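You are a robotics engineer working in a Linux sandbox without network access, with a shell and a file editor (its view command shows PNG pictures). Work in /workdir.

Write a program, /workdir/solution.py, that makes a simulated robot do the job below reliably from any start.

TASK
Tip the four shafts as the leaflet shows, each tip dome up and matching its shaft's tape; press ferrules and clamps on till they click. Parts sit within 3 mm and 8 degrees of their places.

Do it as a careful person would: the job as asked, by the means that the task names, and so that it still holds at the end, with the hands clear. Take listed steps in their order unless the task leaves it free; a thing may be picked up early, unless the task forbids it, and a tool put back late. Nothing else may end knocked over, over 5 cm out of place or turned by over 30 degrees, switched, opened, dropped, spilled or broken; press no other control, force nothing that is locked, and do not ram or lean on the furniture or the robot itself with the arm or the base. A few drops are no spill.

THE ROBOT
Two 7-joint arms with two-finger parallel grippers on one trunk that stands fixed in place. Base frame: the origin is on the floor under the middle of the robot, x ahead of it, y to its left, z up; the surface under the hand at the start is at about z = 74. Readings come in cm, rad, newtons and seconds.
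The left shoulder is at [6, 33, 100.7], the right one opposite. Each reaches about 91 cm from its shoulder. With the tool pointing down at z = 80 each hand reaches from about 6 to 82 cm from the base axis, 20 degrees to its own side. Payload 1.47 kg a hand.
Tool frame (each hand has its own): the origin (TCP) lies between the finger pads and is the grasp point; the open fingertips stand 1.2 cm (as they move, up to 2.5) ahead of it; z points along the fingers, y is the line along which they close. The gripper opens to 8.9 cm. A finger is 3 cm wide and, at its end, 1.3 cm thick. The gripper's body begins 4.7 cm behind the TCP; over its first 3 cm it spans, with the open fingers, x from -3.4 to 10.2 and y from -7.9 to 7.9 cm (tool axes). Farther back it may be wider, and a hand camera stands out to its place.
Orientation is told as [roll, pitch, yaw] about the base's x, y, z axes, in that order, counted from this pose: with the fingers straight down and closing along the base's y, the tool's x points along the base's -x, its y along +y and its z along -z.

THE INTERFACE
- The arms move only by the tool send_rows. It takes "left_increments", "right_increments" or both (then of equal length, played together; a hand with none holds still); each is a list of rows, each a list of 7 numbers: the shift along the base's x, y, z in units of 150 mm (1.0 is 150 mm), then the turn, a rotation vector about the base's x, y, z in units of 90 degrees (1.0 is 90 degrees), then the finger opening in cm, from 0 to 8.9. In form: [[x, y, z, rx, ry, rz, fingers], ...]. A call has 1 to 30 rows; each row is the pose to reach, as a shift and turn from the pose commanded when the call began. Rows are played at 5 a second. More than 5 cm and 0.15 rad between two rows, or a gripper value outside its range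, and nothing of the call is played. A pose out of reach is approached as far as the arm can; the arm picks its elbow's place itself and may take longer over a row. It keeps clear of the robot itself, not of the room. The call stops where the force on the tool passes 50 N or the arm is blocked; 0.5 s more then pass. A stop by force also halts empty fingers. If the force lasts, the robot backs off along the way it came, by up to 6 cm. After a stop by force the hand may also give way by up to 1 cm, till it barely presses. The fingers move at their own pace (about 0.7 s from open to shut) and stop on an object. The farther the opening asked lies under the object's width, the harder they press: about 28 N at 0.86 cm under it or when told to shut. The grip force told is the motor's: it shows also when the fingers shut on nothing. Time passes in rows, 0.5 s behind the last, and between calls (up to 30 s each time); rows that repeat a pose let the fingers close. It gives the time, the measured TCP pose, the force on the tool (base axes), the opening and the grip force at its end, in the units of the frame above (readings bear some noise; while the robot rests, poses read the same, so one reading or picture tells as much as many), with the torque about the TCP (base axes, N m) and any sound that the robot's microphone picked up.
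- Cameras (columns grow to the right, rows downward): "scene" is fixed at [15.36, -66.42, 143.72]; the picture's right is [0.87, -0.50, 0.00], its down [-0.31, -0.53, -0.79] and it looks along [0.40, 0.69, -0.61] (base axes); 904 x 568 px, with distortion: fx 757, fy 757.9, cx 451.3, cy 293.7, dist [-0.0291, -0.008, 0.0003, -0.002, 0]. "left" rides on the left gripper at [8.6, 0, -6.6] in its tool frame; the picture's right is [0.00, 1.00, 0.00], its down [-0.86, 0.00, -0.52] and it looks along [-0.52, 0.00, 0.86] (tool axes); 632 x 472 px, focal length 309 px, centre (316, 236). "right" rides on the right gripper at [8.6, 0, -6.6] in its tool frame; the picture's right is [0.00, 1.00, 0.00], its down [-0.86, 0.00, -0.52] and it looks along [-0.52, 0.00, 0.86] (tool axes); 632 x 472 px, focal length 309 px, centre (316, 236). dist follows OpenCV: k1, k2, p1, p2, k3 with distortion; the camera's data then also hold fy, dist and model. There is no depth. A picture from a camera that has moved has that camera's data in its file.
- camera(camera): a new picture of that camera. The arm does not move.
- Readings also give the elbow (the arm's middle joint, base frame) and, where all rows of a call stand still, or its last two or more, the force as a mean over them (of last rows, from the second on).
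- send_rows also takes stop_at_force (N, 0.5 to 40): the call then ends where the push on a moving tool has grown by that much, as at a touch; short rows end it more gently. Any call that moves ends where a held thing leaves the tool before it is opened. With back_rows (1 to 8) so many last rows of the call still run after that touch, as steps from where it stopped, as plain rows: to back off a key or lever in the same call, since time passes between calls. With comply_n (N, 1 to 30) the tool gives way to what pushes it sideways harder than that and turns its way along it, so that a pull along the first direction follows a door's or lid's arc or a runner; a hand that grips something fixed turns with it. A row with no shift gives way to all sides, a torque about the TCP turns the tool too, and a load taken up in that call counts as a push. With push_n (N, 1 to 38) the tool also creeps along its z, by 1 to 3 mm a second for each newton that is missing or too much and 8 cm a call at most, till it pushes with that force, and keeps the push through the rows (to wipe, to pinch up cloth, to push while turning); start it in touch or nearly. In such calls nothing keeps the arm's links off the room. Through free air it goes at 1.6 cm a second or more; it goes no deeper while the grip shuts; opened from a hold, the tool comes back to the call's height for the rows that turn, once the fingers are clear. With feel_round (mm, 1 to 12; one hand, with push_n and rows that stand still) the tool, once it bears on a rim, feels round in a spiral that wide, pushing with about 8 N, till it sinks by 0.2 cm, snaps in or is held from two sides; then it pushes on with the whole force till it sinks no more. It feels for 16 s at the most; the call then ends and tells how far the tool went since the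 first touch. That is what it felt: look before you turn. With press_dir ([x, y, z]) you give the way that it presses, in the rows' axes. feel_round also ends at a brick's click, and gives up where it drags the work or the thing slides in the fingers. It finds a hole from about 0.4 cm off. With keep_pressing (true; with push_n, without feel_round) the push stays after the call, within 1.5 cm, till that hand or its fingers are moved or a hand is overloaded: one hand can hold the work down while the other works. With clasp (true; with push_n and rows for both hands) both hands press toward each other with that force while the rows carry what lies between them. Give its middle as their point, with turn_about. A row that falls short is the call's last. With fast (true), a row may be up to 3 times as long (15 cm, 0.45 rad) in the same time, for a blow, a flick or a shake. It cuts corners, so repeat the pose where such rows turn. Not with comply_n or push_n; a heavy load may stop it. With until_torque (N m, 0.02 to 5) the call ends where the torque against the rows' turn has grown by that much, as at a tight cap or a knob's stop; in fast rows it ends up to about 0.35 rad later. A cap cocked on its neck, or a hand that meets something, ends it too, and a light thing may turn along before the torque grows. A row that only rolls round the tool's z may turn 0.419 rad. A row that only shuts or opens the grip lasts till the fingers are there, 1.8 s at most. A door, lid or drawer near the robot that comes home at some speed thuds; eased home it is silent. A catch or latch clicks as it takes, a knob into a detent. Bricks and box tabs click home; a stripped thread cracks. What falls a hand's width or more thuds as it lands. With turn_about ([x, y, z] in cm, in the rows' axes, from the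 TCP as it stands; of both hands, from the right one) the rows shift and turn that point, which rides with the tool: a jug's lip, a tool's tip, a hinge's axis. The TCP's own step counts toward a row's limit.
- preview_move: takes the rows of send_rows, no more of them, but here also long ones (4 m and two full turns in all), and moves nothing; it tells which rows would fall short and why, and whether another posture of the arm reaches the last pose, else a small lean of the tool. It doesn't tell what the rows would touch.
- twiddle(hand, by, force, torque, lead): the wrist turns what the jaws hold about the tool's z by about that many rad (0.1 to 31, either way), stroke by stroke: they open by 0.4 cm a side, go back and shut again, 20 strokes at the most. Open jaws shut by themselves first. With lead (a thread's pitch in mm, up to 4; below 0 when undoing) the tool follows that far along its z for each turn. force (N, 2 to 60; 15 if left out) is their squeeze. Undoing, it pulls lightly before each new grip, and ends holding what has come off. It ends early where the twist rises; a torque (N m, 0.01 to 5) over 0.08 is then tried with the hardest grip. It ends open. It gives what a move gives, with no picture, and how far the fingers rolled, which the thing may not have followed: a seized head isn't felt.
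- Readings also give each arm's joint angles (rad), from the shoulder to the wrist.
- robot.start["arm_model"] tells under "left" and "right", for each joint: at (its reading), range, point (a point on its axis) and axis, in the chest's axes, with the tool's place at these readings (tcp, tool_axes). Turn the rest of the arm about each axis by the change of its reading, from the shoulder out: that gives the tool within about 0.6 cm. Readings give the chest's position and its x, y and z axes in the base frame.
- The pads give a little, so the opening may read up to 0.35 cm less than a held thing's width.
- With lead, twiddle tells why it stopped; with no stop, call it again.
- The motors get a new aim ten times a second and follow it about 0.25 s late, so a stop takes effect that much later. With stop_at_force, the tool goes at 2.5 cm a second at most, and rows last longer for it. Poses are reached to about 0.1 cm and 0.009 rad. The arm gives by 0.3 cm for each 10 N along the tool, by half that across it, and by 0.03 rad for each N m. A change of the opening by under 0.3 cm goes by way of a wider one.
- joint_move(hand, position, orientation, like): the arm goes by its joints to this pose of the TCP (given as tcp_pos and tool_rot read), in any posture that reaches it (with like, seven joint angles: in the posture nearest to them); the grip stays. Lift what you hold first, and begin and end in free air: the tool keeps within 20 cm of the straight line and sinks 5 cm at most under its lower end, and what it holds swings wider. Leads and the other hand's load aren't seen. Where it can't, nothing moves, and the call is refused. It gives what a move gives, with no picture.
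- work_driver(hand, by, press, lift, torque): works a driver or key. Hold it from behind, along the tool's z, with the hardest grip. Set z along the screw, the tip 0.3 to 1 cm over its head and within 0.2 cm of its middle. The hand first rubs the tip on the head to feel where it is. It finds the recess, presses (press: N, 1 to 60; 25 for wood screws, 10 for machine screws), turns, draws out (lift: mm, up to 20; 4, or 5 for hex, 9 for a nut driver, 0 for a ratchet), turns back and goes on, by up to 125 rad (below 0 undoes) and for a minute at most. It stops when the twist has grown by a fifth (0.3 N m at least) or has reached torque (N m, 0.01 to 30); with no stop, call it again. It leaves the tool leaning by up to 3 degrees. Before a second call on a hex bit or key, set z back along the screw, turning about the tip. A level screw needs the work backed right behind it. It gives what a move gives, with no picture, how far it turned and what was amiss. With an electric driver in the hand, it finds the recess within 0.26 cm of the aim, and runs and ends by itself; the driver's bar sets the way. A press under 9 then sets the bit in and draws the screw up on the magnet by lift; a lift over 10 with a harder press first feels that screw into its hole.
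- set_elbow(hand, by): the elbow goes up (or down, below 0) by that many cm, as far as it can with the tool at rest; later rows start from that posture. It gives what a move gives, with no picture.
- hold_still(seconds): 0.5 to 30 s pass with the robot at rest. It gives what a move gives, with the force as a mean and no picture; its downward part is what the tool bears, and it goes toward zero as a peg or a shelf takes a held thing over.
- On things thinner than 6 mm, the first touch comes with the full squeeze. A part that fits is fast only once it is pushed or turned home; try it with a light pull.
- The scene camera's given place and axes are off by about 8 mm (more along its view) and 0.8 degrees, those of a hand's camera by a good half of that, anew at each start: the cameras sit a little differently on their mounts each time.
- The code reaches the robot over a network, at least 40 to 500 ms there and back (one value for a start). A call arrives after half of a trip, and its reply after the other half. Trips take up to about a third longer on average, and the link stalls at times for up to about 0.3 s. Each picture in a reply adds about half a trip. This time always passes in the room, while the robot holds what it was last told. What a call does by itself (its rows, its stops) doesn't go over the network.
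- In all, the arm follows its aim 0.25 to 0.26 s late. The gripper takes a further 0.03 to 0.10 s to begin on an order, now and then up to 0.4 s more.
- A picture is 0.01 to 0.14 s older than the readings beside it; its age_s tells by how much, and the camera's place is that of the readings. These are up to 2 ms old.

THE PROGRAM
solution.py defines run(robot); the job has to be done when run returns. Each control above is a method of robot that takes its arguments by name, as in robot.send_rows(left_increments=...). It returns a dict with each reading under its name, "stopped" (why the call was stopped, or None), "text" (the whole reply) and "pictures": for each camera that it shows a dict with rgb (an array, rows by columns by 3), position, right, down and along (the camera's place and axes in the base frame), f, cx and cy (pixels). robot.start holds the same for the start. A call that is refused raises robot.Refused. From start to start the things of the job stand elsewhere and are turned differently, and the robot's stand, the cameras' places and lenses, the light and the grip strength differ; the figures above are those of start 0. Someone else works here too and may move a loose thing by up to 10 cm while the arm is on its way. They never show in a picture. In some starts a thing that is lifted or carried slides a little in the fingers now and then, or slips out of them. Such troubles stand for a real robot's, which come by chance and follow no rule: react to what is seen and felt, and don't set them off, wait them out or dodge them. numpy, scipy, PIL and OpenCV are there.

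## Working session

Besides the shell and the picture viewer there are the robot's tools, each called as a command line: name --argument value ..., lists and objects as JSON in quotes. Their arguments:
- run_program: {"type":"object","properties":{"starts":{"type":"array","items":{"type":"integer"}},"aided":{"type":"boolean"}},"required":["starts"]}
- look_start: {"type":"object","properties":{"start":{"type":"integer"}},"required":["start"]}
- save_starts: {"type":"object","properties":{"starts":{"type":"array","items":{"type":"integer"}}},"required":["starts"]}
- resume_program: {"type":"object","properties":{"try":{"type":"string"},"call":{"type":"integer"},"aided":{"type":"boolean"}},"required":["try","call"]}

Start 0 reads:
t: 0.0
left_tcp_pos: [41.86, 19.69, 102.06]
left_tool_rot: [0.001, -0.001, -0.001]
left_force: [0.1, 0.1, -0.1]
left_wrist_torque: [-0.01, 0.01, 0.03]
left_width: 8.89
left_gripper_force: 0.1
left_joint angles: [0.668, -0.339, -0.274, 2.211, -0.094, 1.257, -2.704]
left_elbow: [2.74, 37.17, 130.05]
right_tcp_pos: [36.73, -13.38, 111.21]
right_tool_rot: [0.001, 0.0, 0.001]
right_force: [0.9, -0.7, -0.2]
right_wrist_torque: [0.01, 0.02, 0.01]
right_width: 8.89
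right_gripper_force: 0.0
right_joint angles: [1.005, -0.398, -0.339, 1.99, -0.129, 1.529, -2.445]
right_elbow: [3.74, -39.63, 129.61]
chest position: [-0.06, 0.01, 100.71]
chest axes: [[1.0, -0.0004, 0.0], [0.0004, 1.0, 0.0], [0.0, 0.0, 1.0]]
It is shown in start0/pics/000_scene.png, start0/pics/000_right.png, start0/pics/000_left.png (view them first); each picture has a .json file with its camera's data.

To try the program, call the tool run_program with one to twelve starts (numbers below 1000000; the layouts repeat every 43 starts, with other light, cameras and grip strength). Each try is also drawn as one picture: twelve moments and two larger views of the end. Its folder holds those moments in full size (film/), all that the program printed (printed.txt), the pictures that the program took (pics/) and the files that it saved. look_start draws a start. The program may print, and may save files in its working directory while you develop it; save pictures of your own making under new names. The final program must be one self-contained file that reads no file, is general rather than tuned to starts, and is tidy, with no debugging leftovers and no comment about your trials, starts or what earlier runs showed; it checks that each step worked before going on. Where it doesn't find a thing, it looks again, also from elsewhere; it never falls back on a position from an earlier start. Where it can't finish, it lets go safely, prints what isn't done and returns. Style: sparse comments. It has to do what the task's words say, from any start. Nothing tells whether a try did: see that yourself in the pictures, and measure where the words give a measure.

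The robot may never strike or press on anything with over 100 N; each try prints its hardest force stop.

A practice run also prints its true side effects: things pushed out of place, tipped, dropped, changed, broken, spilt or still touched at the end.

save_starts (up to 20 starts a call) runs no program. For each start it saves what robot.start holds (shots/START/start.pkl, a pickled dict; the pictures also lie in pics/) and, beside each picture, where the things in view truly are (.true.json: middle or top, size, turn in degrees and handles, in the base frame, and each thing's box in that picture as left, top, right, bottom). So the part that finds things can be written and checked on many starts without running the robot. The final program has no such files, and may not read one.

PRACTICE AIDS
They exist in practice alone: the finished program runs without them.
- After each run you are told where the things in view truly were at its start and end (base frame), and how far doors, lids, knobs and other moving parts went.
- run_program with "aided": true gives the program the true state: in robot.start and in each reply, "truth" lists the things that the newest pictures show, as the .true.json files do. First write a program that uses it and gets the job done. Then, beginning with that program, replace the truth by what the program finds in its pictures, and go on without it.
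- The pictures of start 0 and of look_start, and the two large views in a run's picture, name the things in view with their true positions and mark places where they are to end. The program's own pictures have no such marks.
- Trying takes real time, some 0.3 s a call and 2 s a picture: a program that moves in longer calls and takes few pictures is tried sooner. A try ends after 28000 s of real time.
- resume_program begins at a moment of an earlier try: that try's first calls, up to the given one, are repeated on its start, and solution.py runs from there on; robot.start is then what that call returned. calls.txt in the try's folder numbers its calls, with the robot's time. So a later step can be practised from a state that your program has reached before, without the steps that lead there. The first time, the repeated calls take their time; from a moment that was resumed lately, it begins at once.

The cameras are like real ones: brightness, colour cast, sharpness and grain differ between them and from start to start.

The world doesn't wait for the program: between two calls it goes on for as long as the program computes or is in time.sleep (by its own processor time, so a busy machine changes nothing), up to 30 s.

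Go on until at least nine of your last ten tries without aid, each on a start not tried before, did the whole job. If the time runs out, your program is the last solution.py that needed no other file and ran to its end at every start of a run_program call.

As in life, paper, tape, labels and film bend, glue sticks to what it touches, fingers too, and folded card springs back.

```bash
cd /workdir; ls -laR . | head -50; cat start0/pics/*.json; nproc; python3 -c "import cv2, sys; print(cv2.__version__, sys.version)"
```

```text
.:
total 16
drwxr-xr-x  4 agent agent 4096 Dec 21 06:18 .
drwxr-xr-x 22 root  root  4096 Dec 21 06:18 ..
drwxr-xr-x  2 agent agent 4096 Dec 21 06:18 pics
drwxr-xr-x  3 agent agent 4096 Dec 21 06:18 start0

./pics:
total 8
drwxr-xr-x 2 agent agent 4096 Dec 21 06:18 .
drwxr-xr-x 4 agent agent 4096 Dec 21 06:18 ..

./start0:
total 12
drwxr-xr-x 3 agent agent 4096 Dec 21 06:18 .
drwxr-xr-x 4 agent agent 4096 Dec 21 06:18 ..
drwxr-xr-x 2 agent agent 4096 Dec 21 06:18 pics

./start0/pics:
total 1464
drwxr-xr-x 2 agent agent   4096 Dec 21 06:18 .
drwxr-xr-x 3 agent agent   4096 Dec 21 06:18 ..
-rw-r--r-- 1 agent agent    191 Jan  1  1970 000_left.json
-rw-r--r-- 1 agent agent 402000 Jan  1  1970 000_left.png
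-rw-r--r-- 1 agent agent    193 Jan  1  1970 000_right.json
-rw-r--r-- 1 agent agent 389096 Jan  1  1970 000_right.png
-rw-r--r-- 1 agent agent    275 Jan  1  1970 000_scene.json
-rw-r--r-- 1 agent agent 681079 Jan  1  1970 000_scene.png
{"position": [33.05, 19.79, 108.77], "right": [0.0007, 1.0, 0.0012], "down": [0.8566, -0.0013, 0.516], "along": [0.516, 0.0007, -0.8566], "f": 309.0, "cx": 316.0, "cy": 236.0, "age_s": 0.029}{"position": [28.3, -13.48, 117.73], "right": [0.0003, 1.0, 0.0013], "down": [0.8565, -0.0008, 0.5161], "along": [0.5161, 0.0009, -0.8565], "f": 309.0, "cx": 316.0, "cy": 236.0, "age_s": 0.039}{"position": [15.36, -66.42, 143.72], "right": [0.8653, -0.5013, 0.0], "down": [-0.3051, -0.5265, -0.7936], "along": [0.3978, 0.6866, -0.6085], "f": 757.0, "cx": 451.3, "cy": 293.7, "fy": 757.9, "dist": [-0.0291, -0.008, 0.0003, -0.002, 0], "model": "radial", "age_s": 0.051}2
4.12.0 3.13.15 (main, Aug  5 2026, 12:25:43) [GCC 15.3.0]
```

View /workdir/start0/pics/000_scene.png

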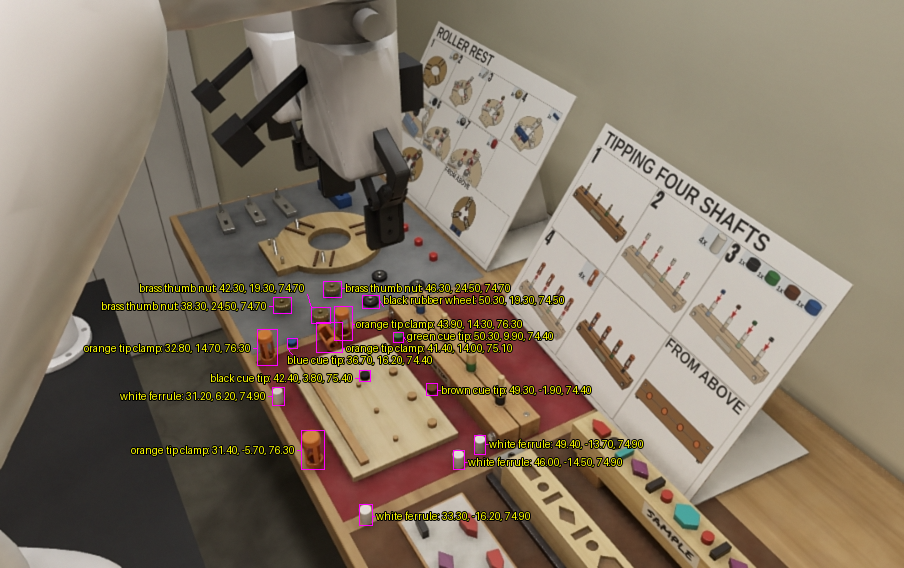

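View /workdir/start0/pics/000_right.png

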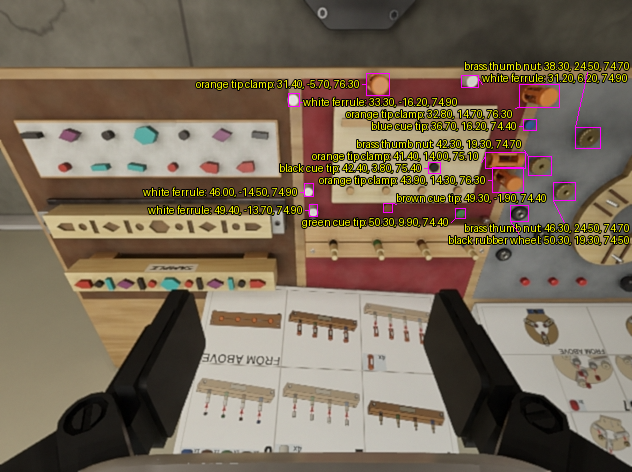

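View /workdir/start0/pics/000_left.png

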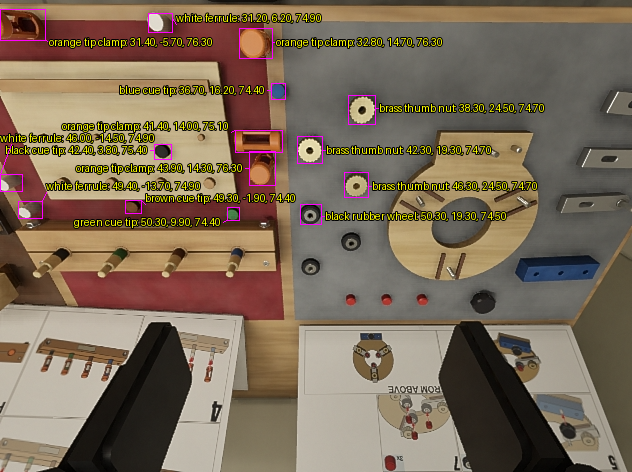

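```bash
cd /workdir; python3 -c "
from PIL import Image
im=Image.open('start0/pics/000_scene.png')
im.crop((500,110,870,510)).resize((1480,1600),Image.LANCZOS).save('/tmp/a.png')
im.crop((240,270,600,540)).resize((1440,1080),Image.LANCZOS).save('/tmp/b.png')
"
```

```text
(no output)
```

View /tmp/a.png

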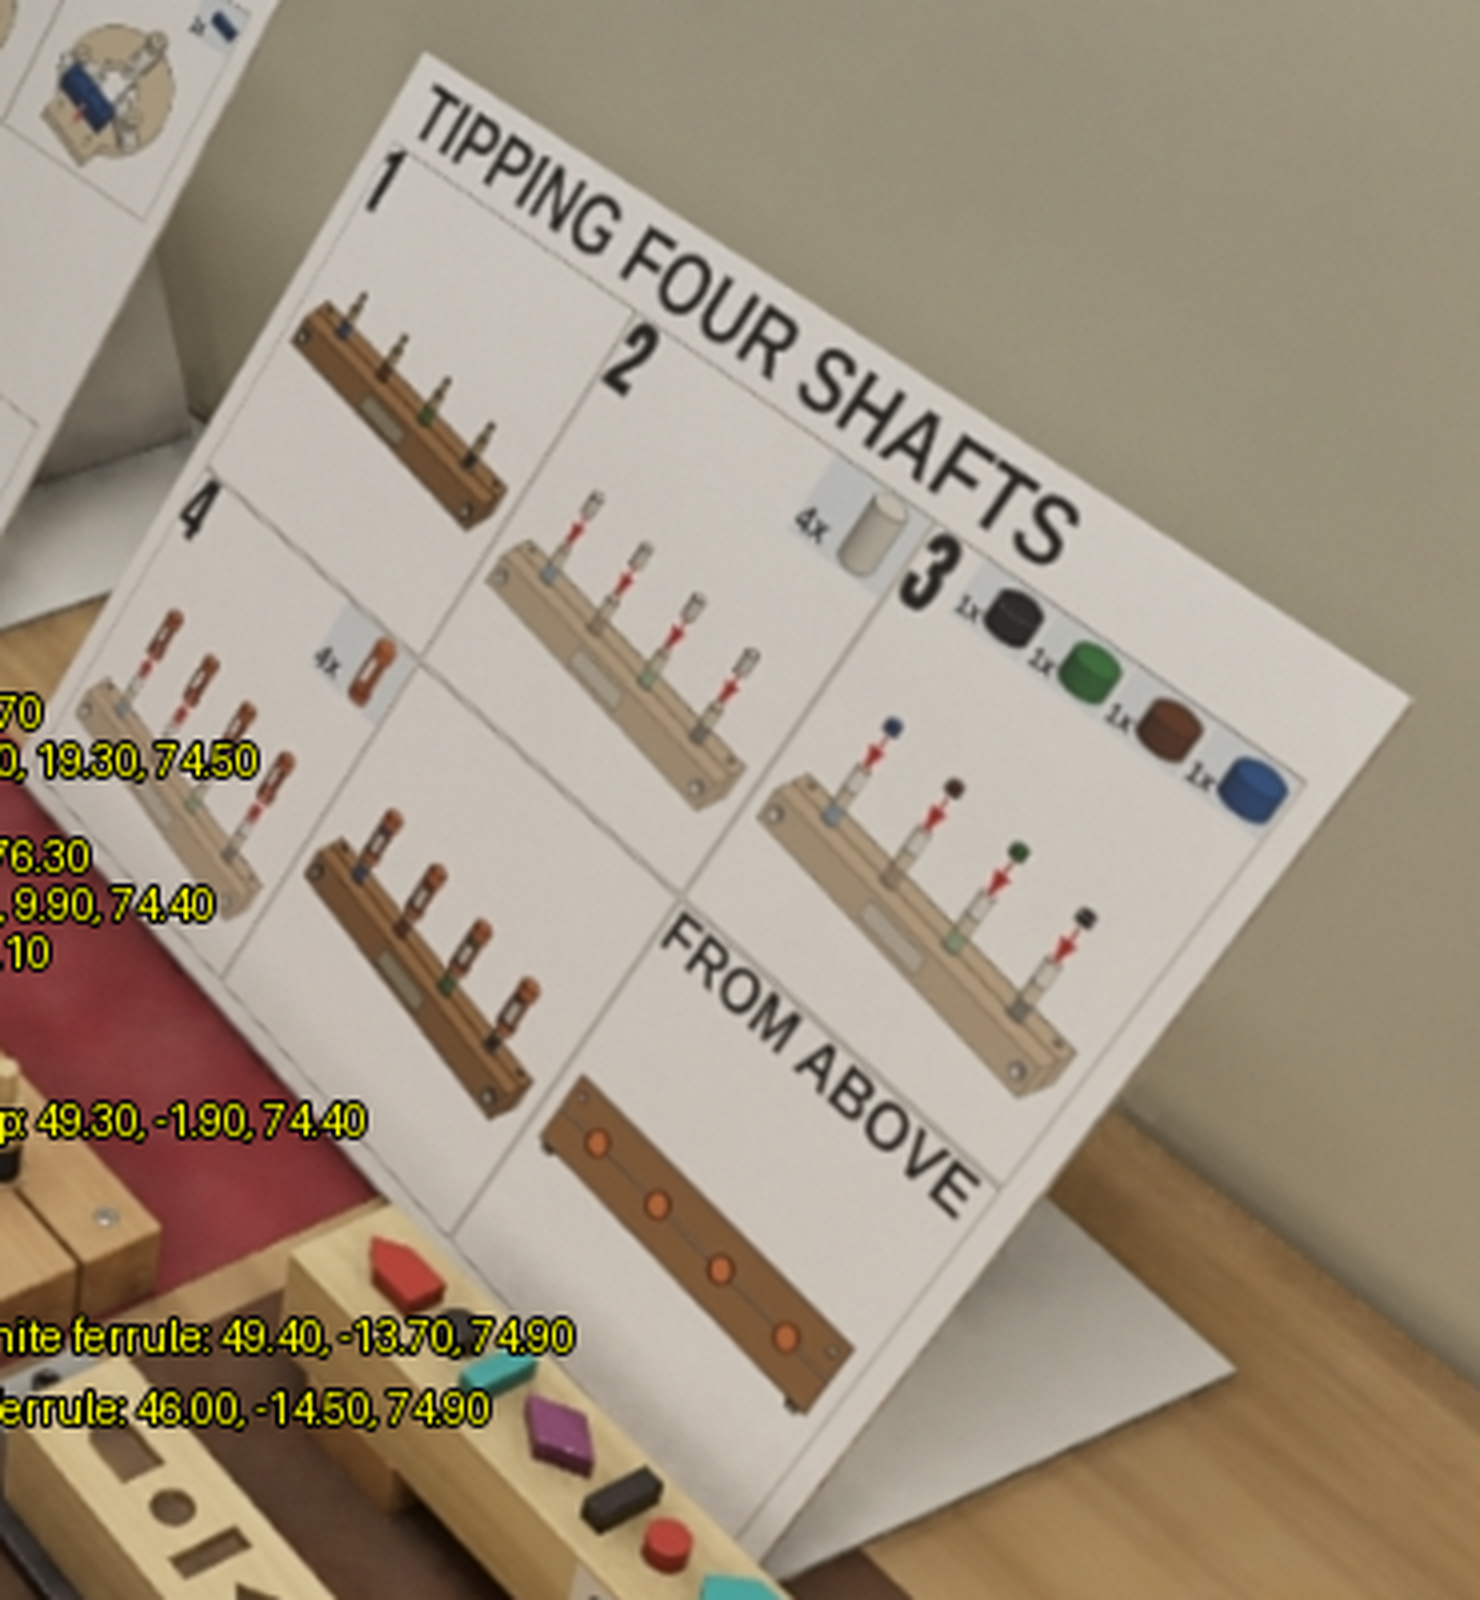

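save_starts --starts '[0,1,2,3,4,5,6,7,8,9,10,11,12,13,14,15,16,17,18,19]'

```text
shots/0: start.pkl, pics/000_scene.true.json, pics/000_right.true.json, pics/000_left.true.json
shots/1: start.pkl, pics/000_scene.true.json, pics/000_right.true.json, pics/000_left.true.json
shots/2: start.pkl, pics/000_scene.true.json, pics/000_right.true.json, pics/000_left.true.json
shots/3: start.pkl, pics/000_scene.true.json, pics/000_right.true.json, pics/000_left.true.json
shots/4: start.pkl, pics/000_scene.true.json, pics/000_right.true.json, pics/000_left.true.json
shots/5: start.pkl, pics/000_scene.true.json, pics/000_right.true.json, pics/000_left.true.json
shots/6: start.pkl, pics/000_scene.true.json, pics/000_right.true.json, pics/000_left.true.json
shots/7: start.pkl, pics/000_scene.true.json, pics/000_right.true.json, pics/000_left.true.json
shots/8: start.pkl, pics/000_scene.true.json, pics/000_right.true.json, pics/000_left.true.json
shots/9: start.pkl, pics/000_scene.true.json, pics/000_right.true.json, pics/000_left.true.json
shots/10: start.pkl, pics/000_scene.true.json, pics/000_right.true.json, pics/000_left.true.json
shots/11: start.pkl, pics/000_scene.true.json, pics/000_right.true.json, pics/000_left.true.json
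shots/12: start.pkl, pics/000_scene.true.json, pics/000_right.true.json, pics/000_left.true.json
shots/13: start.pkl, pics/000_scene.true.json, pics/000_right.true.json, pics/000_left.true.json
shots/14: start.pkl, pics/000_scene.true.json, pics/000_right.true.json, pics/000_left.true.json
shots/15: start.pkl, pics/000_scene.true.json, pics/000_right.true.json, pics/000_left.true.json
shots/16: start.pkl, pics/000_scene.true.json, pics/000_right.true.json, pics/000_left.true.json
shots/17: start.pkl, pics/000_scene.true.json, pics/000_right.true.json, pics/000_left.true.json
shots/18: start.pkl, pics/000_scene.true.json, pics/000_right.true.json, pics/000_left.true.json
shots/19: start.pkl, pics/000_scene.true.json, pics/000_right.true.json, pics/000_left.true.json
```

save_starts --starts '[20,21,22,23,24,25,26,27,28,29]'

```text
shots/20: start.pkl, pics/000_scene.true.json, pics/000_right.true.json, pics/000_left.true.json
shots/21: start.pkl, pics/000_scene.true.json, pics/000_right.true.json, pics/000_left.true.json
shots/22: start.pkl, pics/000_scene.true.json, pics/000_right.true.json, pics/000_left.true.json
shots/23: start.pkl, pics/000_scene.true.json, pics/000_right.true.json, pics/000_left.true.json
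shots/24: start.pkl, pics/000_scene.true.json, pics/000_right.true.json, pics/000_left.true.json
shots/25: start.pkl, pics/000_scene.true.json, pics/000_right.true.json, pics/000_left.true.json
shots/26: start.pkl, pics/000_scene.true.json, pics/000_right.true.json, pics/000_left.true.json
shots/27: start.pkl, pics/000_scene.true.json, pics/000_right.true.json, pics/000_left.true.json
shots/28: start.pkl, pics/000_scene.true.json, pics/000_right.true.json, pics/000_left.true.json
shots/29: start.pkl, pics/000_scene.true.json, pics/000_right.true.json, pics/000_left.true.json
```

```bash
cd /workdir; ls -R shots/0; cat shots/0/pics/000_scene.true.json; python3 -c "
import pickle
d=pickle.load(open('shots/0/start.pkl','rb'))
for k,v in d.items():
    if k=='pictures':
        for c,p in v.items(): print(c,{a:b for a,b in p.items() if a!='rgb'})
    else: print(k,v)
"; pip list 2>/dev/null
```

```text
shots/0:
pics
start.pkl

shots/0/pics:
000_left.json
000_left.png
000_left.true.json
000_right.json
000_right.png
000_right.true.json
000_scene.json
000_scene.png
000_scene.true.json
{"time_s": 0.0, "things": [{"name": "blue cue tip", "centre": [36.7, 16.2, 74.4], "size": [1.4, 1.4, 0.8], "yaw": -145.0, "tilt": 0, "foot_top_z": [74.0, 74.8], "box": [287, 338, 297, 348]}, {"name": "brown cue tip", "centre": [49.3, -1.9, 74.4], "size": [1.4, 1.4, 0.8], "yaw": 165.0, "tilt": 0, "foot_top_z": [74.0, 74.8], "box": [426, 383, 437, 395]}, {"name": "green cue tip", "centre": [50.3, 9.9, 74.4], "size": [1.4, 1.4, 0.8], "yaw": 29.0, "tilt": 0, "foot_top_z": [74.0, 74.8], "box": [393, 332, 403, 342]}, {"name": "black cue tip", "centre": [42.4, 3.8, 75.4], "size": [1.4, 1.4, 0.8], "yaw": -177.0, "tilt": 0, "foot_top_z": [75.0, 75.8], "box": [359, 370, 370, 381]}, {"name": "white ferrule",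 "centre": [49.4, -13.7, 74.9], "size": [1.3, 1.3, 1.9], "yaw": 42.0, "tilt": 0, "foot_top_z": [74.0, 75.9], "box": [474, 435, 485, 454]}, {"name": "orange tip clamp", "centre": [43.9, 14.3, 76.3], "size": [2.1, 2.1, 4.6], "yaw": 125.0, "tilt": 0, "foot_top_z": [74.0, 78.6], "box": [334, 306, 352, 340]}, {"name": "white ferrule", "centre": [33.3, -16.2, 74.9], "size": [1.3, 1.3, 1.9], "yaw": -29.0, "tilt": 0, "foot_top_z": [74.0, 75.9], "box": [359, 504, 372, 525]}, {"name": "orange tip clamp", "centre": [32.8, 14.7, 76.3], "size": [2.1, 2.1, 4.6], "yaw": -79.0, "tilt": 0, "foot_top_z": [74.0, 78.6], "box": [257, 329, 277, 365]}, {"name": "white ferrule", "centre": [31.2, 6.2, 74.9], "size": [1.3, 1.3, 1.9], "yaw": -58.0, "tilt": 0, "foot_top_z": [74.0, 75.9], "box": [272, 387, 284, 405]}, {"name": "orange tip clamp", "centre": [31.4, -5.7, 76.3], "size": [2.1, 2.1, 4.6], "yaw": 61.0, "tilt": 0, "foot_top_z": [74.0, 78.6], "box": [301, 430, 324, 469]}, {"name": "white ferrule", "centre": [46.0, -14.5, 74.9], "size": [1.3, 1.3, 1.9], "yaw": -37.0, "tilt": 0, "foot_top_z": [74.0, 75.9], "box": [453, 450, 464, 469]}, {"name": "orange tip clamp", "centre": [41.4, 14.0, 75.1], "size": [2.1, 2.1, 4.6], "yaw": -1.0, "tilt": 90, "foot_top_z": [73.6, 76.5], "box": [316, 322, 342, 352]}, {"name": "brass thumb nut", "centre": [42.3, 19.3, 74.7], "size": [2.6, 2.6, 1.5], "yaw": -90.0, "tilt": 0, "foot_top_z": [74.0, 75.5], "box": [311, 307, 330, 323]}, {"name": "brass thumb nut", "centre": [38.3, 24.5, 74.7], "size": [2.6, 2.6, 1.5], "yaw": -90.0, "tilt": 0, "foot_top_z": [74.0, 75.5], "box": [273, 297, 291, 313]}, {"name": "brass thumb nut", "centre": [46.3, 24.5, 74.7], "size": [2.6, 2.6, 1.5], "yaw": -90.0, "tilt": 0, "foot_top_z": [74.0, 75.5], "box": [323, 281, 341, 297]}, {"name":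 "black rubber wheel", "centre": [50.3, 19.3, 74.5], "size": [2.5, 2.5, 1.0], "yaw": -90.0, "tilt": 0, "foot_top_z": [74.0, 75.0], "box": [362, 295, 379, 308]}]}stopped None
text t: 0.0
left_tcp_pos: [41.86, 19.69, 102.06]
left_tool_rot: [0.001, -0.001, -0.001]
left_force: [0.1, 0.1, -0.1]
left_wrist_torque: [-0.01, 0.01, 0.03]
left_width: 8.89
left_gripper_force: 0.1
left_joint angles: [0.668, -0.339, -0.274, 2.211, -0.094, 1.257, -2.704]
left_elbow: [2.74, 37.17, 130.05]
right_tcp_pos: [36.73, -13.38, 111.21]
right_tool_rot: [0.001, 0.0, 0.001]
right_force: [0.9, -0.7, -0.2]
right_wrist_torque: [0.01, 0.02, 0.01]
right_width: 8.89
right_gripper_force: 0.0
right_joint angles: [1.005, -0.398, -0.339, 1.99, -0.129, 1.529, -2.445]
right_elbow: [3.74, -39.63, 129.61]
chest position: [-0.06, 0.01, 100.71]
chest axes: [[1.0, -0.0004, 0.0], [0.0004, 1.0, 0.0], [0.0, 0.0, 1.0]]
t 0.0
left_tcp_pos [41.86, 19.69, 102.06]
left_tool_rot [0.001, -0.001, -0.001]
left_force [0.1, 0.1, -0.1]
left_wrist_torque [-0.01, 0.01, 0.03]
left_width 8.89
left_gripper_force 0.1
left_joint angles [0.668, -0.339, -0.274, 2.211, -0.094, 1.257, -2.704]
left_elbow [2.74, 37.17, 130.05]
right_tcp_pos [36.73, -13.38, 111.21]
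right_tool_rot [0.001, 0.0, 0.001]
right_force [0.9, -0.7, -0.2]
right_wrist_torque [0.01, 0.02, 0.01]
right_width 8.89
right_gripper_force 0.0
right_joint angles [1.005, -0.398, -0.339, 1.99, -0.129, 1.529, -2.445]
right_elbow [3.74, -39.63, 129.61]
chest position [-0.06, 0.01, 100.71]
chest axes [[1.0, -0.0004, 0.0], [0.0004, 1.0, 0.0], [0.0, 0.0, 1.0]]
scene {'position': array([ 15.36, -66.42, 143.72]), 'right': array([ 0.8653, -0.5013,  0.    ]), 'down': array([-0.3051, -0.5265, -0.7936]), 'along': array([ 0.3978,  0.6866, -0.6085]), 'f': 757.0, 'cx': 451.3, 'cy': 293.7, 'fy': 757.9, 'dist': array([-0.0291, -0.008 ,  0.0003, -0.002 ,  0.    ]), 'model': 'radial', 'age_s': 0.051}
right {'position': array([ 28.3 , -13.48, 117.73]), 'right': array([3.0e-04, 1.0e+00, 1.3e-03]), 'down': array([ 8.565e-01, -8.000e-04,  5.161e-01]), 'along': array([ 0.5161,  0.0009, -0.8565]), 'f': 309.0, 'cx': 316.0, 'cy': 236.0, 'age_s': 0.039}
left {'position': array([ 33.05,  19.79, 108.77]), 'right': array([7.0e-04, 1.0e+00, 1.2e-03]), 'down': array([ 0.8566, -0.0013,  0.516 ]), 'along': array([ 5.160e-01,  7.000e-04, -8.566e-01]), 'f': 309.0, 'cx': 316.0, 'cy': 236.0, 'age_s': 0.029}
```

```bash
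cd /workdir; cat > /tmp/t.py <<'E'
import json,glob
for s in range(30):
    th={}
    for c in ['scene','left','right']:
        for t in json.load(open(f'shots/{s}/pics/000_{c}.true.json'))['things']:
            th[(t['name'],tuple(t['centre']))]=t
    print('---',s, sorted(set(k[0] for k in th if not any(w in k[0] for w in ['cue tip','ferrule','tip clamp']))))
    for w in ['ferrule','cue tip','tip clamp']:
        print('  ',w,' '.join(f"{k[0][:3] if w=='cue tip' else ''}{list(k[1])}t{t['tilt']}" for k,t in sorted(th.items()) if w in k[0]))
E
python3 /tmp/t.py; python3 -c "
from PIL import Image
W=Image.new('RGB',(904*2,568*3))
for i in range(6):
    W.paste(Image.open(f'shots/{i}/pics/000_scene.png'),((i%2)*904,(i//2)*568))
W.save('/tmp/a.png')
"; python3 -m pip list 2>/dev/null; which gcc g++ blender; free -g
```

```text
--- 0 ['black rubber wheel', 'brass thumb nut']
   ferrule [31.2, 6.2, 74.9]t0 [33.3, -16.2, 74.9]t0 [46.0, -14.5, 74.9]t0 [49.4, -13.7, 74.9]t0
   cue tip bla[42.4, 3.8, 75.4]t0 blu[36.7, 16.2, 74.4]t0 bro[49.3, -1.9, 74.4]t0 gre[50.3, 9.9, 74.4]t0
   tip clamp [31.4, -5.7, 76.3]t0 [32.8, 14.7, 76.3]t0 [41.4, 14.0, 75.1]t90 [43.9, 14.3, 76.3]t0
--- 1 ['black bar inlay', 'black rubber wheel', 'red arrow inlay']
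   ferrule [27.5, 5.9, 75.9]t0 [30.3, -3.0, 74.9]t0 [38.5, -4.5, 74.9]t0 [49.2, 7.5, 74.9]t0
   cue tip bla[22.4, 14.4, 74.4]t0 blu[23.3, 9.6, 74.4]t0 bro[36.2, 14.0, 75.4]t0 gre[29.1, 14.7, 75.4]t0
   tip clamp [23.8, 23.9, 76.3]t0 [24.2, -5.5, 76.3]t0 [38.3, 23.7, 76.3]t0 [40.1, 10.3, 76.5]t39
--- 2 ['black rubber wheel', 'brass thumb nut']
   ferrule [25.9, 9.6, 74.9]t0 [27.3, 17.5, 74.9]t0 [43.4, 23.4, 74.9]t0 [45.5, 11.7, 74.9]t0
   cue tip bla[35.2, -4.7, 74.4]t0 blu[32.3, 5.4, 75.8]t40 bro[29.9, 11.4, 75.4]t0 gre[36.8, 18.8, 75.4]t0
   tip clamp [26.3, -1.8, 76.3]t0 [35.2, 6.1, 77.3]t0 [37.1, 24.7, 76.3]t0 [38.5, 13.4, 77.3]t0
--- 3 ['brass thumb nut', 'tip parts board']
   ferrule [31.7, -10.4, 74.9]t0 [35.4, 14.2, 74.9]t0 [47.4, -3.9, 75.9]t0 [59.7, 1.3, 74.9]t0
   cue tip bla[48.4, 15.7, 74.4]t0 blu[41.6, 4.1, 75.4]t0 bro[36.9, -14.5, 74.4]t0 gre[32.4, 2.8, 74.4]t0
   tip clamp [41.0, 13.8, 76.3]t0 [41.3, -13.9, 75.1]t90 [41.4, -1.0, 77.3]t0 [47.6, -13.7, 76.3]t0
--- 4 ['black bar inlay', 'purple diamond inlay', 'red arrow inlay']
   ferrule [32.5, 13.7, 74.9]t0 [35.2, -15.0, 74.9]t0 [42.0, -2.4, 75.9]t0 [43.0, -15.2, 74.9]t0
   cue tip bla[45.9, 12.0, 74.4]t0 blu[50.2, 5.6, 74.4]t0 bro[45.6, 15.0, 74.4]t0 gre[42.2, 4.4, 75.4]t180
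   tip clamp [31.8, -13.8, 76.3]t0 [31.9, 8.4, 76.3]t0 [40.7, 14.5, 76.3]t0 [47.9, -3.5, 77.3]t0
--- 5 ['black rubber wheel', 'brass thumb nut']
   ferrule [23.5, -1.3, 74.9]t0 [25.9, -15.9, 74.9]t0 [33.1, 15.2, 74.9]t0 [50.5, 10.6, 74.9]t0
   cue tip bla[35.7, -3.9, 75.7]t35 blu[23.8, -11.8, 74.4]t0 bro[28.9, 11.7, 74.4]t0 gre[22.0, -6.7, 74.4]t0
   tip clamp [31.1, -12.9, 76.3]t0 [31.8, 0.7, 77.3]t0 [36.4, -14.7, 76.3]t0 [40.1, 5.9, 76.3]t0
--- 6 ['black rubber wheel', 'brass thumb nut']
   ferrule [27.6, 11.1, 75.9]t0 [31.1, 15.4, 75.9]t0 [40.8, -11.0, 74.9]t0 [51.9, 11.7, 74.9]t0
   cue tip bla[23.1, -0.6, 74.4]t0 blu[39.8, -3.3, 74.4]t0 bro[22.6, 20.7, 74.4]t0 gre[39.7, 5.4, 74.4]t0
   tip clamp [28.7, -10.0, 76.3]t0 [33.1, 20.0, 76.3]t0 [33.6, 4.9, 77.3]t0 [34.9, -10.7, 76.3]t0
--- 7 ['finished inlay sample', 'pocketed maple blank', 'red arrow inlay']
   ferrule [21.8, -15.3, 74.9]t0 [24.1, 13.9, 74.9]t0 [33.3, -13.3, 74.9]t0 [35.2, 9.1, 75.9]t0
   cue tip bla[23.0, -8.7, 74.4]t0 blu[31.9, -9.5, 75.4]t0 bro[39.7, 12.7, 74.4]t0 gre[22.0, 6.2, 74.4]t180
   tip clamp [27.6, -12.7, 76.3]t0 [32.2, 14.8, 76.3]t0 [34.4, 1.5, 77.3]t0 [37.2, -14.3, 76.3]t0
--- 8 ['black rubber wheel', 'brass thumb nut', 'plywood rest frame']
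   ferrule [25.9, 4.0, 74.9]t0 [36.8, 3.7, 75.9]t0 [39.7, -14.6, 75.9]t0 [44.4, -5.6, 74.6]t90
   cue tip bla[42.9, 4.4, 75.4]t0 blu[40.8, 8.7, 74.4]t0 bro[27.0, 0.3, 74.4]t0 gre[43.7, -16.6, 74.4]t0
   tip clamp [26.3, -7.2, 76.3]t0 [30.1, 10.9, 76.3]t0 [33.6, -20.9, 76.3]t0 [45.1, -10.4, 76.5]t39
--- 9 ['black rubber wheel', 'red arrow inlay']
   ferrule [27.8, -25.3, 74.9]t0 [29.1, -6.0, 75.9]t0 [33.7, -9.2, 75.9]t0 [49.9, -10.5, 74.9]t0
   cue tip bla[22.7, -10.1, 74.4]t0 blu[26.7, 0.6, 75.4]t0 bro[20.5, -2.7, 74.4]t0 gre[34.3, -13.4, 75.4]t0
   tip clamp [27.9, 5.3, 76.3]t0 [30.9, -0.1, 77.3]t0 [32.8, 4.3, 76.3]t0 [36.1, -24.8, 76.3]t0
--- 10 ['black rubber wheel', 'brass thumb nut', 'red arrow inlay']
   ferrule [26.5, 8.5, 74.9]t0 [37.1, -5.1, 75.9]t0 [42.8, -2.2, 75.9]t0 [44.6, -6.2, 74.6]t90
   cue tip bla[26.2, 0.8, 74.4]t0 blu[41.7, -15.4, 74.4]t0 bro[34.0, 0.0, 75.4]t0 gre[31.5, -14.2, 74.4]t0
   tip clamp [28.4, 14.1, 76.3]t0 [34.3, 14.4, 76.3]t0 [36.8, -14.3, 76.3]t0 [45.2, 4.9, 76.3]t0
--- 11 ['black bar inlay', 'red arrow inlay', 'tipping leaflet']
   ferrule [24.4, 1.7, 75.9]t0 [24.5, -13.3, 74.9]t0 [32.2, -15.1, 74.9]t0 [33.7, 8.4, 75.9]t0
   cue tip bla[27.5, 6.0, 75.7]t31 blu[28.4, -15.4, 74.4]t0 bro[22.2, -8.5, 74.4]t0 gre[37.5, 5.6, 75.4]t0
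   tip clamp [21.4, -2.3, 76.3]t0 [30.7, 0.7, 77.3]t0 [31.8, 14.3, 76.3]t0 [38.9, -15.1, 76.3]t0
--- 12 ['black rubber wheel', 'brass thumb nut']
   ferrule [38.4, -3.6, 75.9]t0 [41.2, -10.6, 75.9]t0 [55.4, -7.9, 74.9]t0 [56.6, -15.6, 74.9]t0
   cue tip bla[28.0, -1.7, 74.4]t0 blu[34.3, -4.4, 75.4]t0 bro[26.3, -16.0, 74.4]t0 gre[33.7, 4.3, 74.4]t0
   tip clamp [26.5, -8.9, 76.3]t0 [28.6, 4.5, 76.3]t0 [29.0, -24.7, 76.3]t0 [40.5, -24.7, 76.3]t0
--- 13 ['black bar inlay', 'brass thumb nut', 'purple diamond inlay', 'red arrow inlay']
   ferrule [41.4, 6.3, 74.9]t0 [48.1, -12.5, 74.6]t90 [68.6, 4.0, 74.9]t0 [69.6, 8.1, 74.9]t0
   cue tip bla[54.0, 7.1, 75.4]t0 blu[44.8, 7.2, 75.4]t0 bro[52.5, 0.2, 75.4]t0 gre[52.2, 3.7, 75.4]t0
   tip clamp [50.3, -5.3, 77.3]t0 [51.3, -15.1, 76.3]t0 [52.7, 14.1, 76.3]t0 [57.4, 14.5, 76.3]t0
--- 14 ['black rubber wheel', 'brass thumb nut']
   ferrule [26.0, 11.1, 74.9]t0 [38.1, 9.7, 74.9]t0 [39.0, 2.5, 75.9]t0 [53.6, -11.3, 74.9]t0
   cue tip bla[34.2, 7.8, 74.4]t0 blu[28.0, -13.9, 74.7]t90 bro[41.1, 7.5, 74.4]t180 gre[27.7, -18.8, 74.4]t0
   tip clamp [34.9, 2.3, 77.3]t0 [39.6, -5.3, 77.3]t0 [43.9, 10.0, 76.3]t0 [45.0, -9.9, 76.3]t0
--- 15 ['black bar inlay', 'purple diamond inlay', 'red arrow inlay']
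   ferrule [27.9, -10.0, 74.9]t0 [33.2, 5.3, 75.9]t0 [34.2, -10.4, 74.9]t0 [39.4, -6.7, 74.9]t0
   cue tip bla[26.7, 4.8, 74.4]t0 blu[40.7, 2.3, 76.1]t0 bro[36.8, 1.4, 75.4]t0 gre[36.5, -2.2, 75.7]t27
   tip clamp [28.2, 19.0, 76.3]t0 [44.5, -2.6, 76.3]t0 [44.6, 3.5, 76.3]t0 [55.7, 4.3, 76.3]t0
--- 16 ['black bar inlay', 'brass thumb nut', 'red arrow inlay']
   ferrule [26.0, 3.4, 74.9]t0 [31.7, -18.9, 74.9]t0 [38.4, -5.0, 75.9]t0 [43.2, 9.8, 74.9]t0
   cue tip bla[35.8, 8.3, 74.4]t0 blu[26.0, 7.7, 74.4]t0 bro[28.4, -9.3, 74.4]t0 gre[44.8, -13.9, 74.4]t0
   tip clamp [29.5, 4.3, 77.3]t0 [33.5, -13.2, 77.3]t0 [40.0, -19.7, 76.3]t0 [56.3, 6.1, 76.3]t0
--- 17 ['black bar inlay', 'black dot inlay', 'purple diamond inlay', 'red arrow inlay']
   ferrule [43.5, 7.7, 75.9]t0 [43.8, -3.9, 74.9]t0 [48.3, 8.9, 75.9]t0 [60.5, -3.1, 74.9]t0
   cue tip bla[40.7, 4.0, 74.4]t180 blu[54.8, 3.4, 75.4]t0 bro[44.0, 22.0, 74.4]t0 gre[54.7, 18.0, 76.1]t0
   tip clamp [48.6, -2.8, 76.3]t0 [54.1, 25.2, 76.3]t0 [56.9, -5.0, 76.3]t0 [59.2, 10.3, 76.3]t0
--- 18 ['black rubber wheel', 'brass thumb nut', 'red arrow inlay']
   ferrule [28.9, 3.7, 75.9]t0 [29.2, -5.4, 75.9]t0 [30.3, -13.9, 74.9]t0 [36.2, -12.7, 74.9]t0
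   cue tip bla[25.5, -11.9, 74.4]t0 blu[31.8, -10.0, 75.4]t0 bro[37.9, 8.2, 75.4]t0 gre[36.2, -15.8, 74.4]t0
   tip clamp [23.4, -15.4, 76.3]t0 [29.3, 14.2, 76.3]t0 [36.9, 15.1, 76.3]t0 [39.8, -4.9, 76.7]t44
--- 19 ['finished inlay sample', 'pocketed maple blank', 'red arrow inlay']
   ferrule [26.2, -6.5, 74.9]t0 [41.6, 20.5, 74.9]t0 [41.7, 14.9, 75.9]t0 [42.1, 6.8, 75.9]t0
   cue tip bla[38.2, -1.8, 75.4]t0 blu[26.6, 11.0, 74.4]t0 bro[37.5, 19.1, 74.4]t0 gre[26.9, 2.4, 74.4]t0
   tip clamp [31.6, -9.6, 75.1]t90 [36.1, -10.1, 76.3]t0 [42.2, -9.7, 76.3]t0 [45.1, 11.0, 76.5]t39
--- 20 ['black rubber wheel', 'brass thumb nut', 'red arrow inlay']
   ferrule [21.3, -3.0, 74.9]t0 [26.8, -14.5, 74.9]t0 [30.6, -12.4, 74.6]t90 [34.8, -4.0, 75.9]t0
   cue tip bla[36.8, -10.4, 75.4]t0 blu[23.2, 10.3, 74.4]t0 bro[26.2, 13.4, 74.4]t0 gre[36.1, -0.9, 75.4]t0
   tip clamp [24.4, -7.1, 77.3]t0 [30.0, 10.2, 77.3]t0 [35.3, 13.9, 76.3]t0 [39.3, -14.1, 76.3]t0
--- 21 ['black bar inlay', 'black rubber wheel', 'red arrow inlay']
   ferrule [24.5, -0.6, 75.9]t0 [28.2, -8.9, 74.9]t0 [31.3, 17.7, 74.9]t0 [50.7, -0.2, 74.9]t0
   cue tip bla[21.9, 10.4, 74.4]t0 blu[33.9, 10.7, 75.4]t0 bro[38.2, 20.2, 74.4]t0 gre[22.5, 15.1, 74.4]t0
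   tip clamp [22.2, -9.5, 76.3]t0 [34.0, -10.4, 76.3]t0 [39.7, -7.4, 76.3]t0 [39.9, 13.8, 76.3]t0
--- 22 ['black rubber wheel', 'plywood rest frame', 'red axle cap']
   ferrule [26.0, 14.3, 74.9]t0 [32.9, 16.1, 75.9]t0 [35.4, 11.4, 75.9]t0 [36.9, 0.3, 75.9]t0
   cue tip bla[35.0, 6.8, 75.4]t0 blu[26.3, 23.8, 74.4]t0 bro[40.2, -3.7, 74.4]t0 gre[30.7, 22.0, 74.4]t0
   tip clamp [26.4, 4.7, 75.0]t90 [26.4, 9.0, 76.3]t0 [32.6, -5.3, 76.3]t0 [42.4, 24.1, 76.3]t0
--- 23 ['black bar inlay', 'purple diamond inlay', 'red arrow inlay']
   ferrule [26.0, 9.9, 74.9]t0 [27.5, -6.2, 74.6]t90 [29.3, 3.0, 75.9]t0 [42.1, 14.7, 74.9]t0
   cue tip bla[28.7, -15.1, 74.4]t0 blu[31.8, 12.9, 74.4]t180 bro[44.9, 8.1, 74.4]t0 gre[38.6, -14.2, 74.4]t0
   tip clamp [29.2, 15.7, 76.3]t0 [33.1, -0.7, 77.3]t0 [37.4, 3.6, 77.3]t0 [44.3, -9.2, 76.3]t0
--- 24 ['black bar inlay', 'purple diamond inlay', 'red arrow inlay']
   ferrule [22.3, -10.2, 74.9]t0 [29.0, -20.8, 74.9]t0 [31.9, 10.1, 74.9]t0 [38.1, -20.2, 74.9]t0
   cue tip bla[31.2, -9.4, 75.4]t0 blu[35.7, 11.1, 74.4]t0 bro[39.3, 8.5, 74.4]t0 gre[29.5, 0.5, 75.4]t0
   tip clamp [22.4, -26.6, 76.3]t0 [23.4, 10.3, 76.3]t0 [33.2, -19.1, 76.3]t0 [39.7, -2.1, 76.7]t49
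--- 25 ['finished inlay sample', 'pocketed maple blank', 'red arrow inlay']
   ferrule [30.8, -20.3, 74.9]t0 [40.1, -3.3, 75.9]t0 [41.4, 2.2, 74.9]t0 [45.4, -4.9, 75.9]t0
   cue tip bla[49.4, 4.7, 74.4]t0 blu[32.4, -1.1, 74.4]t0 bro[36.8, 2.9, 74.4]t0 gre[31.2, 6.0, 74.4]t0
   tip clamp [32.0, -24.0, 76.3]t0 [32.5, -14.8, 76.3]t0 [33.0, -9.7, 76.3]t0 [45.0, -20.4, 77.3]t0
--- 26 ['red axle cap', 'roller rest leaflet']
   ferrule [21.3, 0.5, 74.9]t0 [28.4, 14.5, 74.9]t0 [35.9, -12.8, 74.9]t0 [39.3, -13.1, 74.9]t0
   cue tip bla[21.6, 5.9, 74.4]t0 blu[29.6, -15.2, 74.4]t0 bro[37.6, 9.4, 75.4]t0 gre[34.9, -1.9, 75.4]t0
   tip clamp [21.3, -8.5, 76.3]t0 [30.6, 8.0, 77.3]t0 [32.4, 12.6, 76.3]t0 [39.8, -3.7, 76.7]t45
--- 27 ['black bar inlay', 'finished inlay sample', 'red arrow inlay']
   ferrule [24.0, -14.1, 74.9]t0 [32.4, 14.6, 74.9]t0 [37.2, 14.1, 74.9]t0 [37.6, -12.4, 74.6]t90
   cue tip bla[27.3, -1.1, 75.8]t42 blu[32.3, -11.6, 74.4]t0 bro[21.6, 13.1, 74.4]t0 gre[24.6, 8.8, 75.7]t90
   tip clamp [28.5, -13.6, 76.3]t0 [33.2, 5.6, 77.3]t0 [34.2, -15.0, 76.3]t0 [39.7, -5.9, 76.3]t0
--- 28 ['black rubber wheel', 'brass thumb nut']
   ferrule [20.9, 10.5, 74.9]t0 [26.2, 15.7, 74.9]t0 [31.9, 12.4, 74.6]t90 [34.8, 14.7, 74.9]t0
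   cue tip bla[27.4, 5.4, 75.7]t37 blu[31.1, 1.4, 75.4]t0 bro[32.2, -12.7, 74.4]t0 gre[20.8, -6.3, 74.4]t0
   tip clamp [23.1, 2.7, 76.3]t0 [28.2, -8.9, 77.3]t0 [36.5, -14.5, 75.0]t90 [38.1, 4.7, 77.3]t0
--- 29 ['black rubber wheel', 'brass thumb nut', 'tip parts board']
   ferrule [26.3, -8.6, 74.9]t0 [28.1, 8.5, 74.9]t0 [33.0, -3.6, 75.9]t0 [42.1, 15.0, 74.9]t0
   cue tip bla[26.1, 15.6, 74.4]t0 blu[42.8, -2.2, 75.4]t0 bro[25.7, 11.5, 74.4]t0 gre[30.2, -11.7, 74.4]t0
   tip clamp [27.5, 1.0, 76.3]t0 [30.7, 14.9, 76.3]t0 [34.1, 8.9, 77.3]t0 [42.8, -15.0, 76.3]t0
               total        used        free      shared  buff/cache   available
Mem:               3           0           3           0           0           3
Swap:              0           0           0which: no gcc in (/usr/local/sbin:/usr/local/bin:/usr/sbin:/usr/bin:/sbin:/bin)
which: no g++ in (/usr/local/sbin:/usr/local/bin:/usr/sbin:/usr/bin:/sbin:/bin)
which: no blender in (/usr/local/sbin:/usr/local/bin:/usr/sbin:/usr/bin:/sbin:/bin)
```

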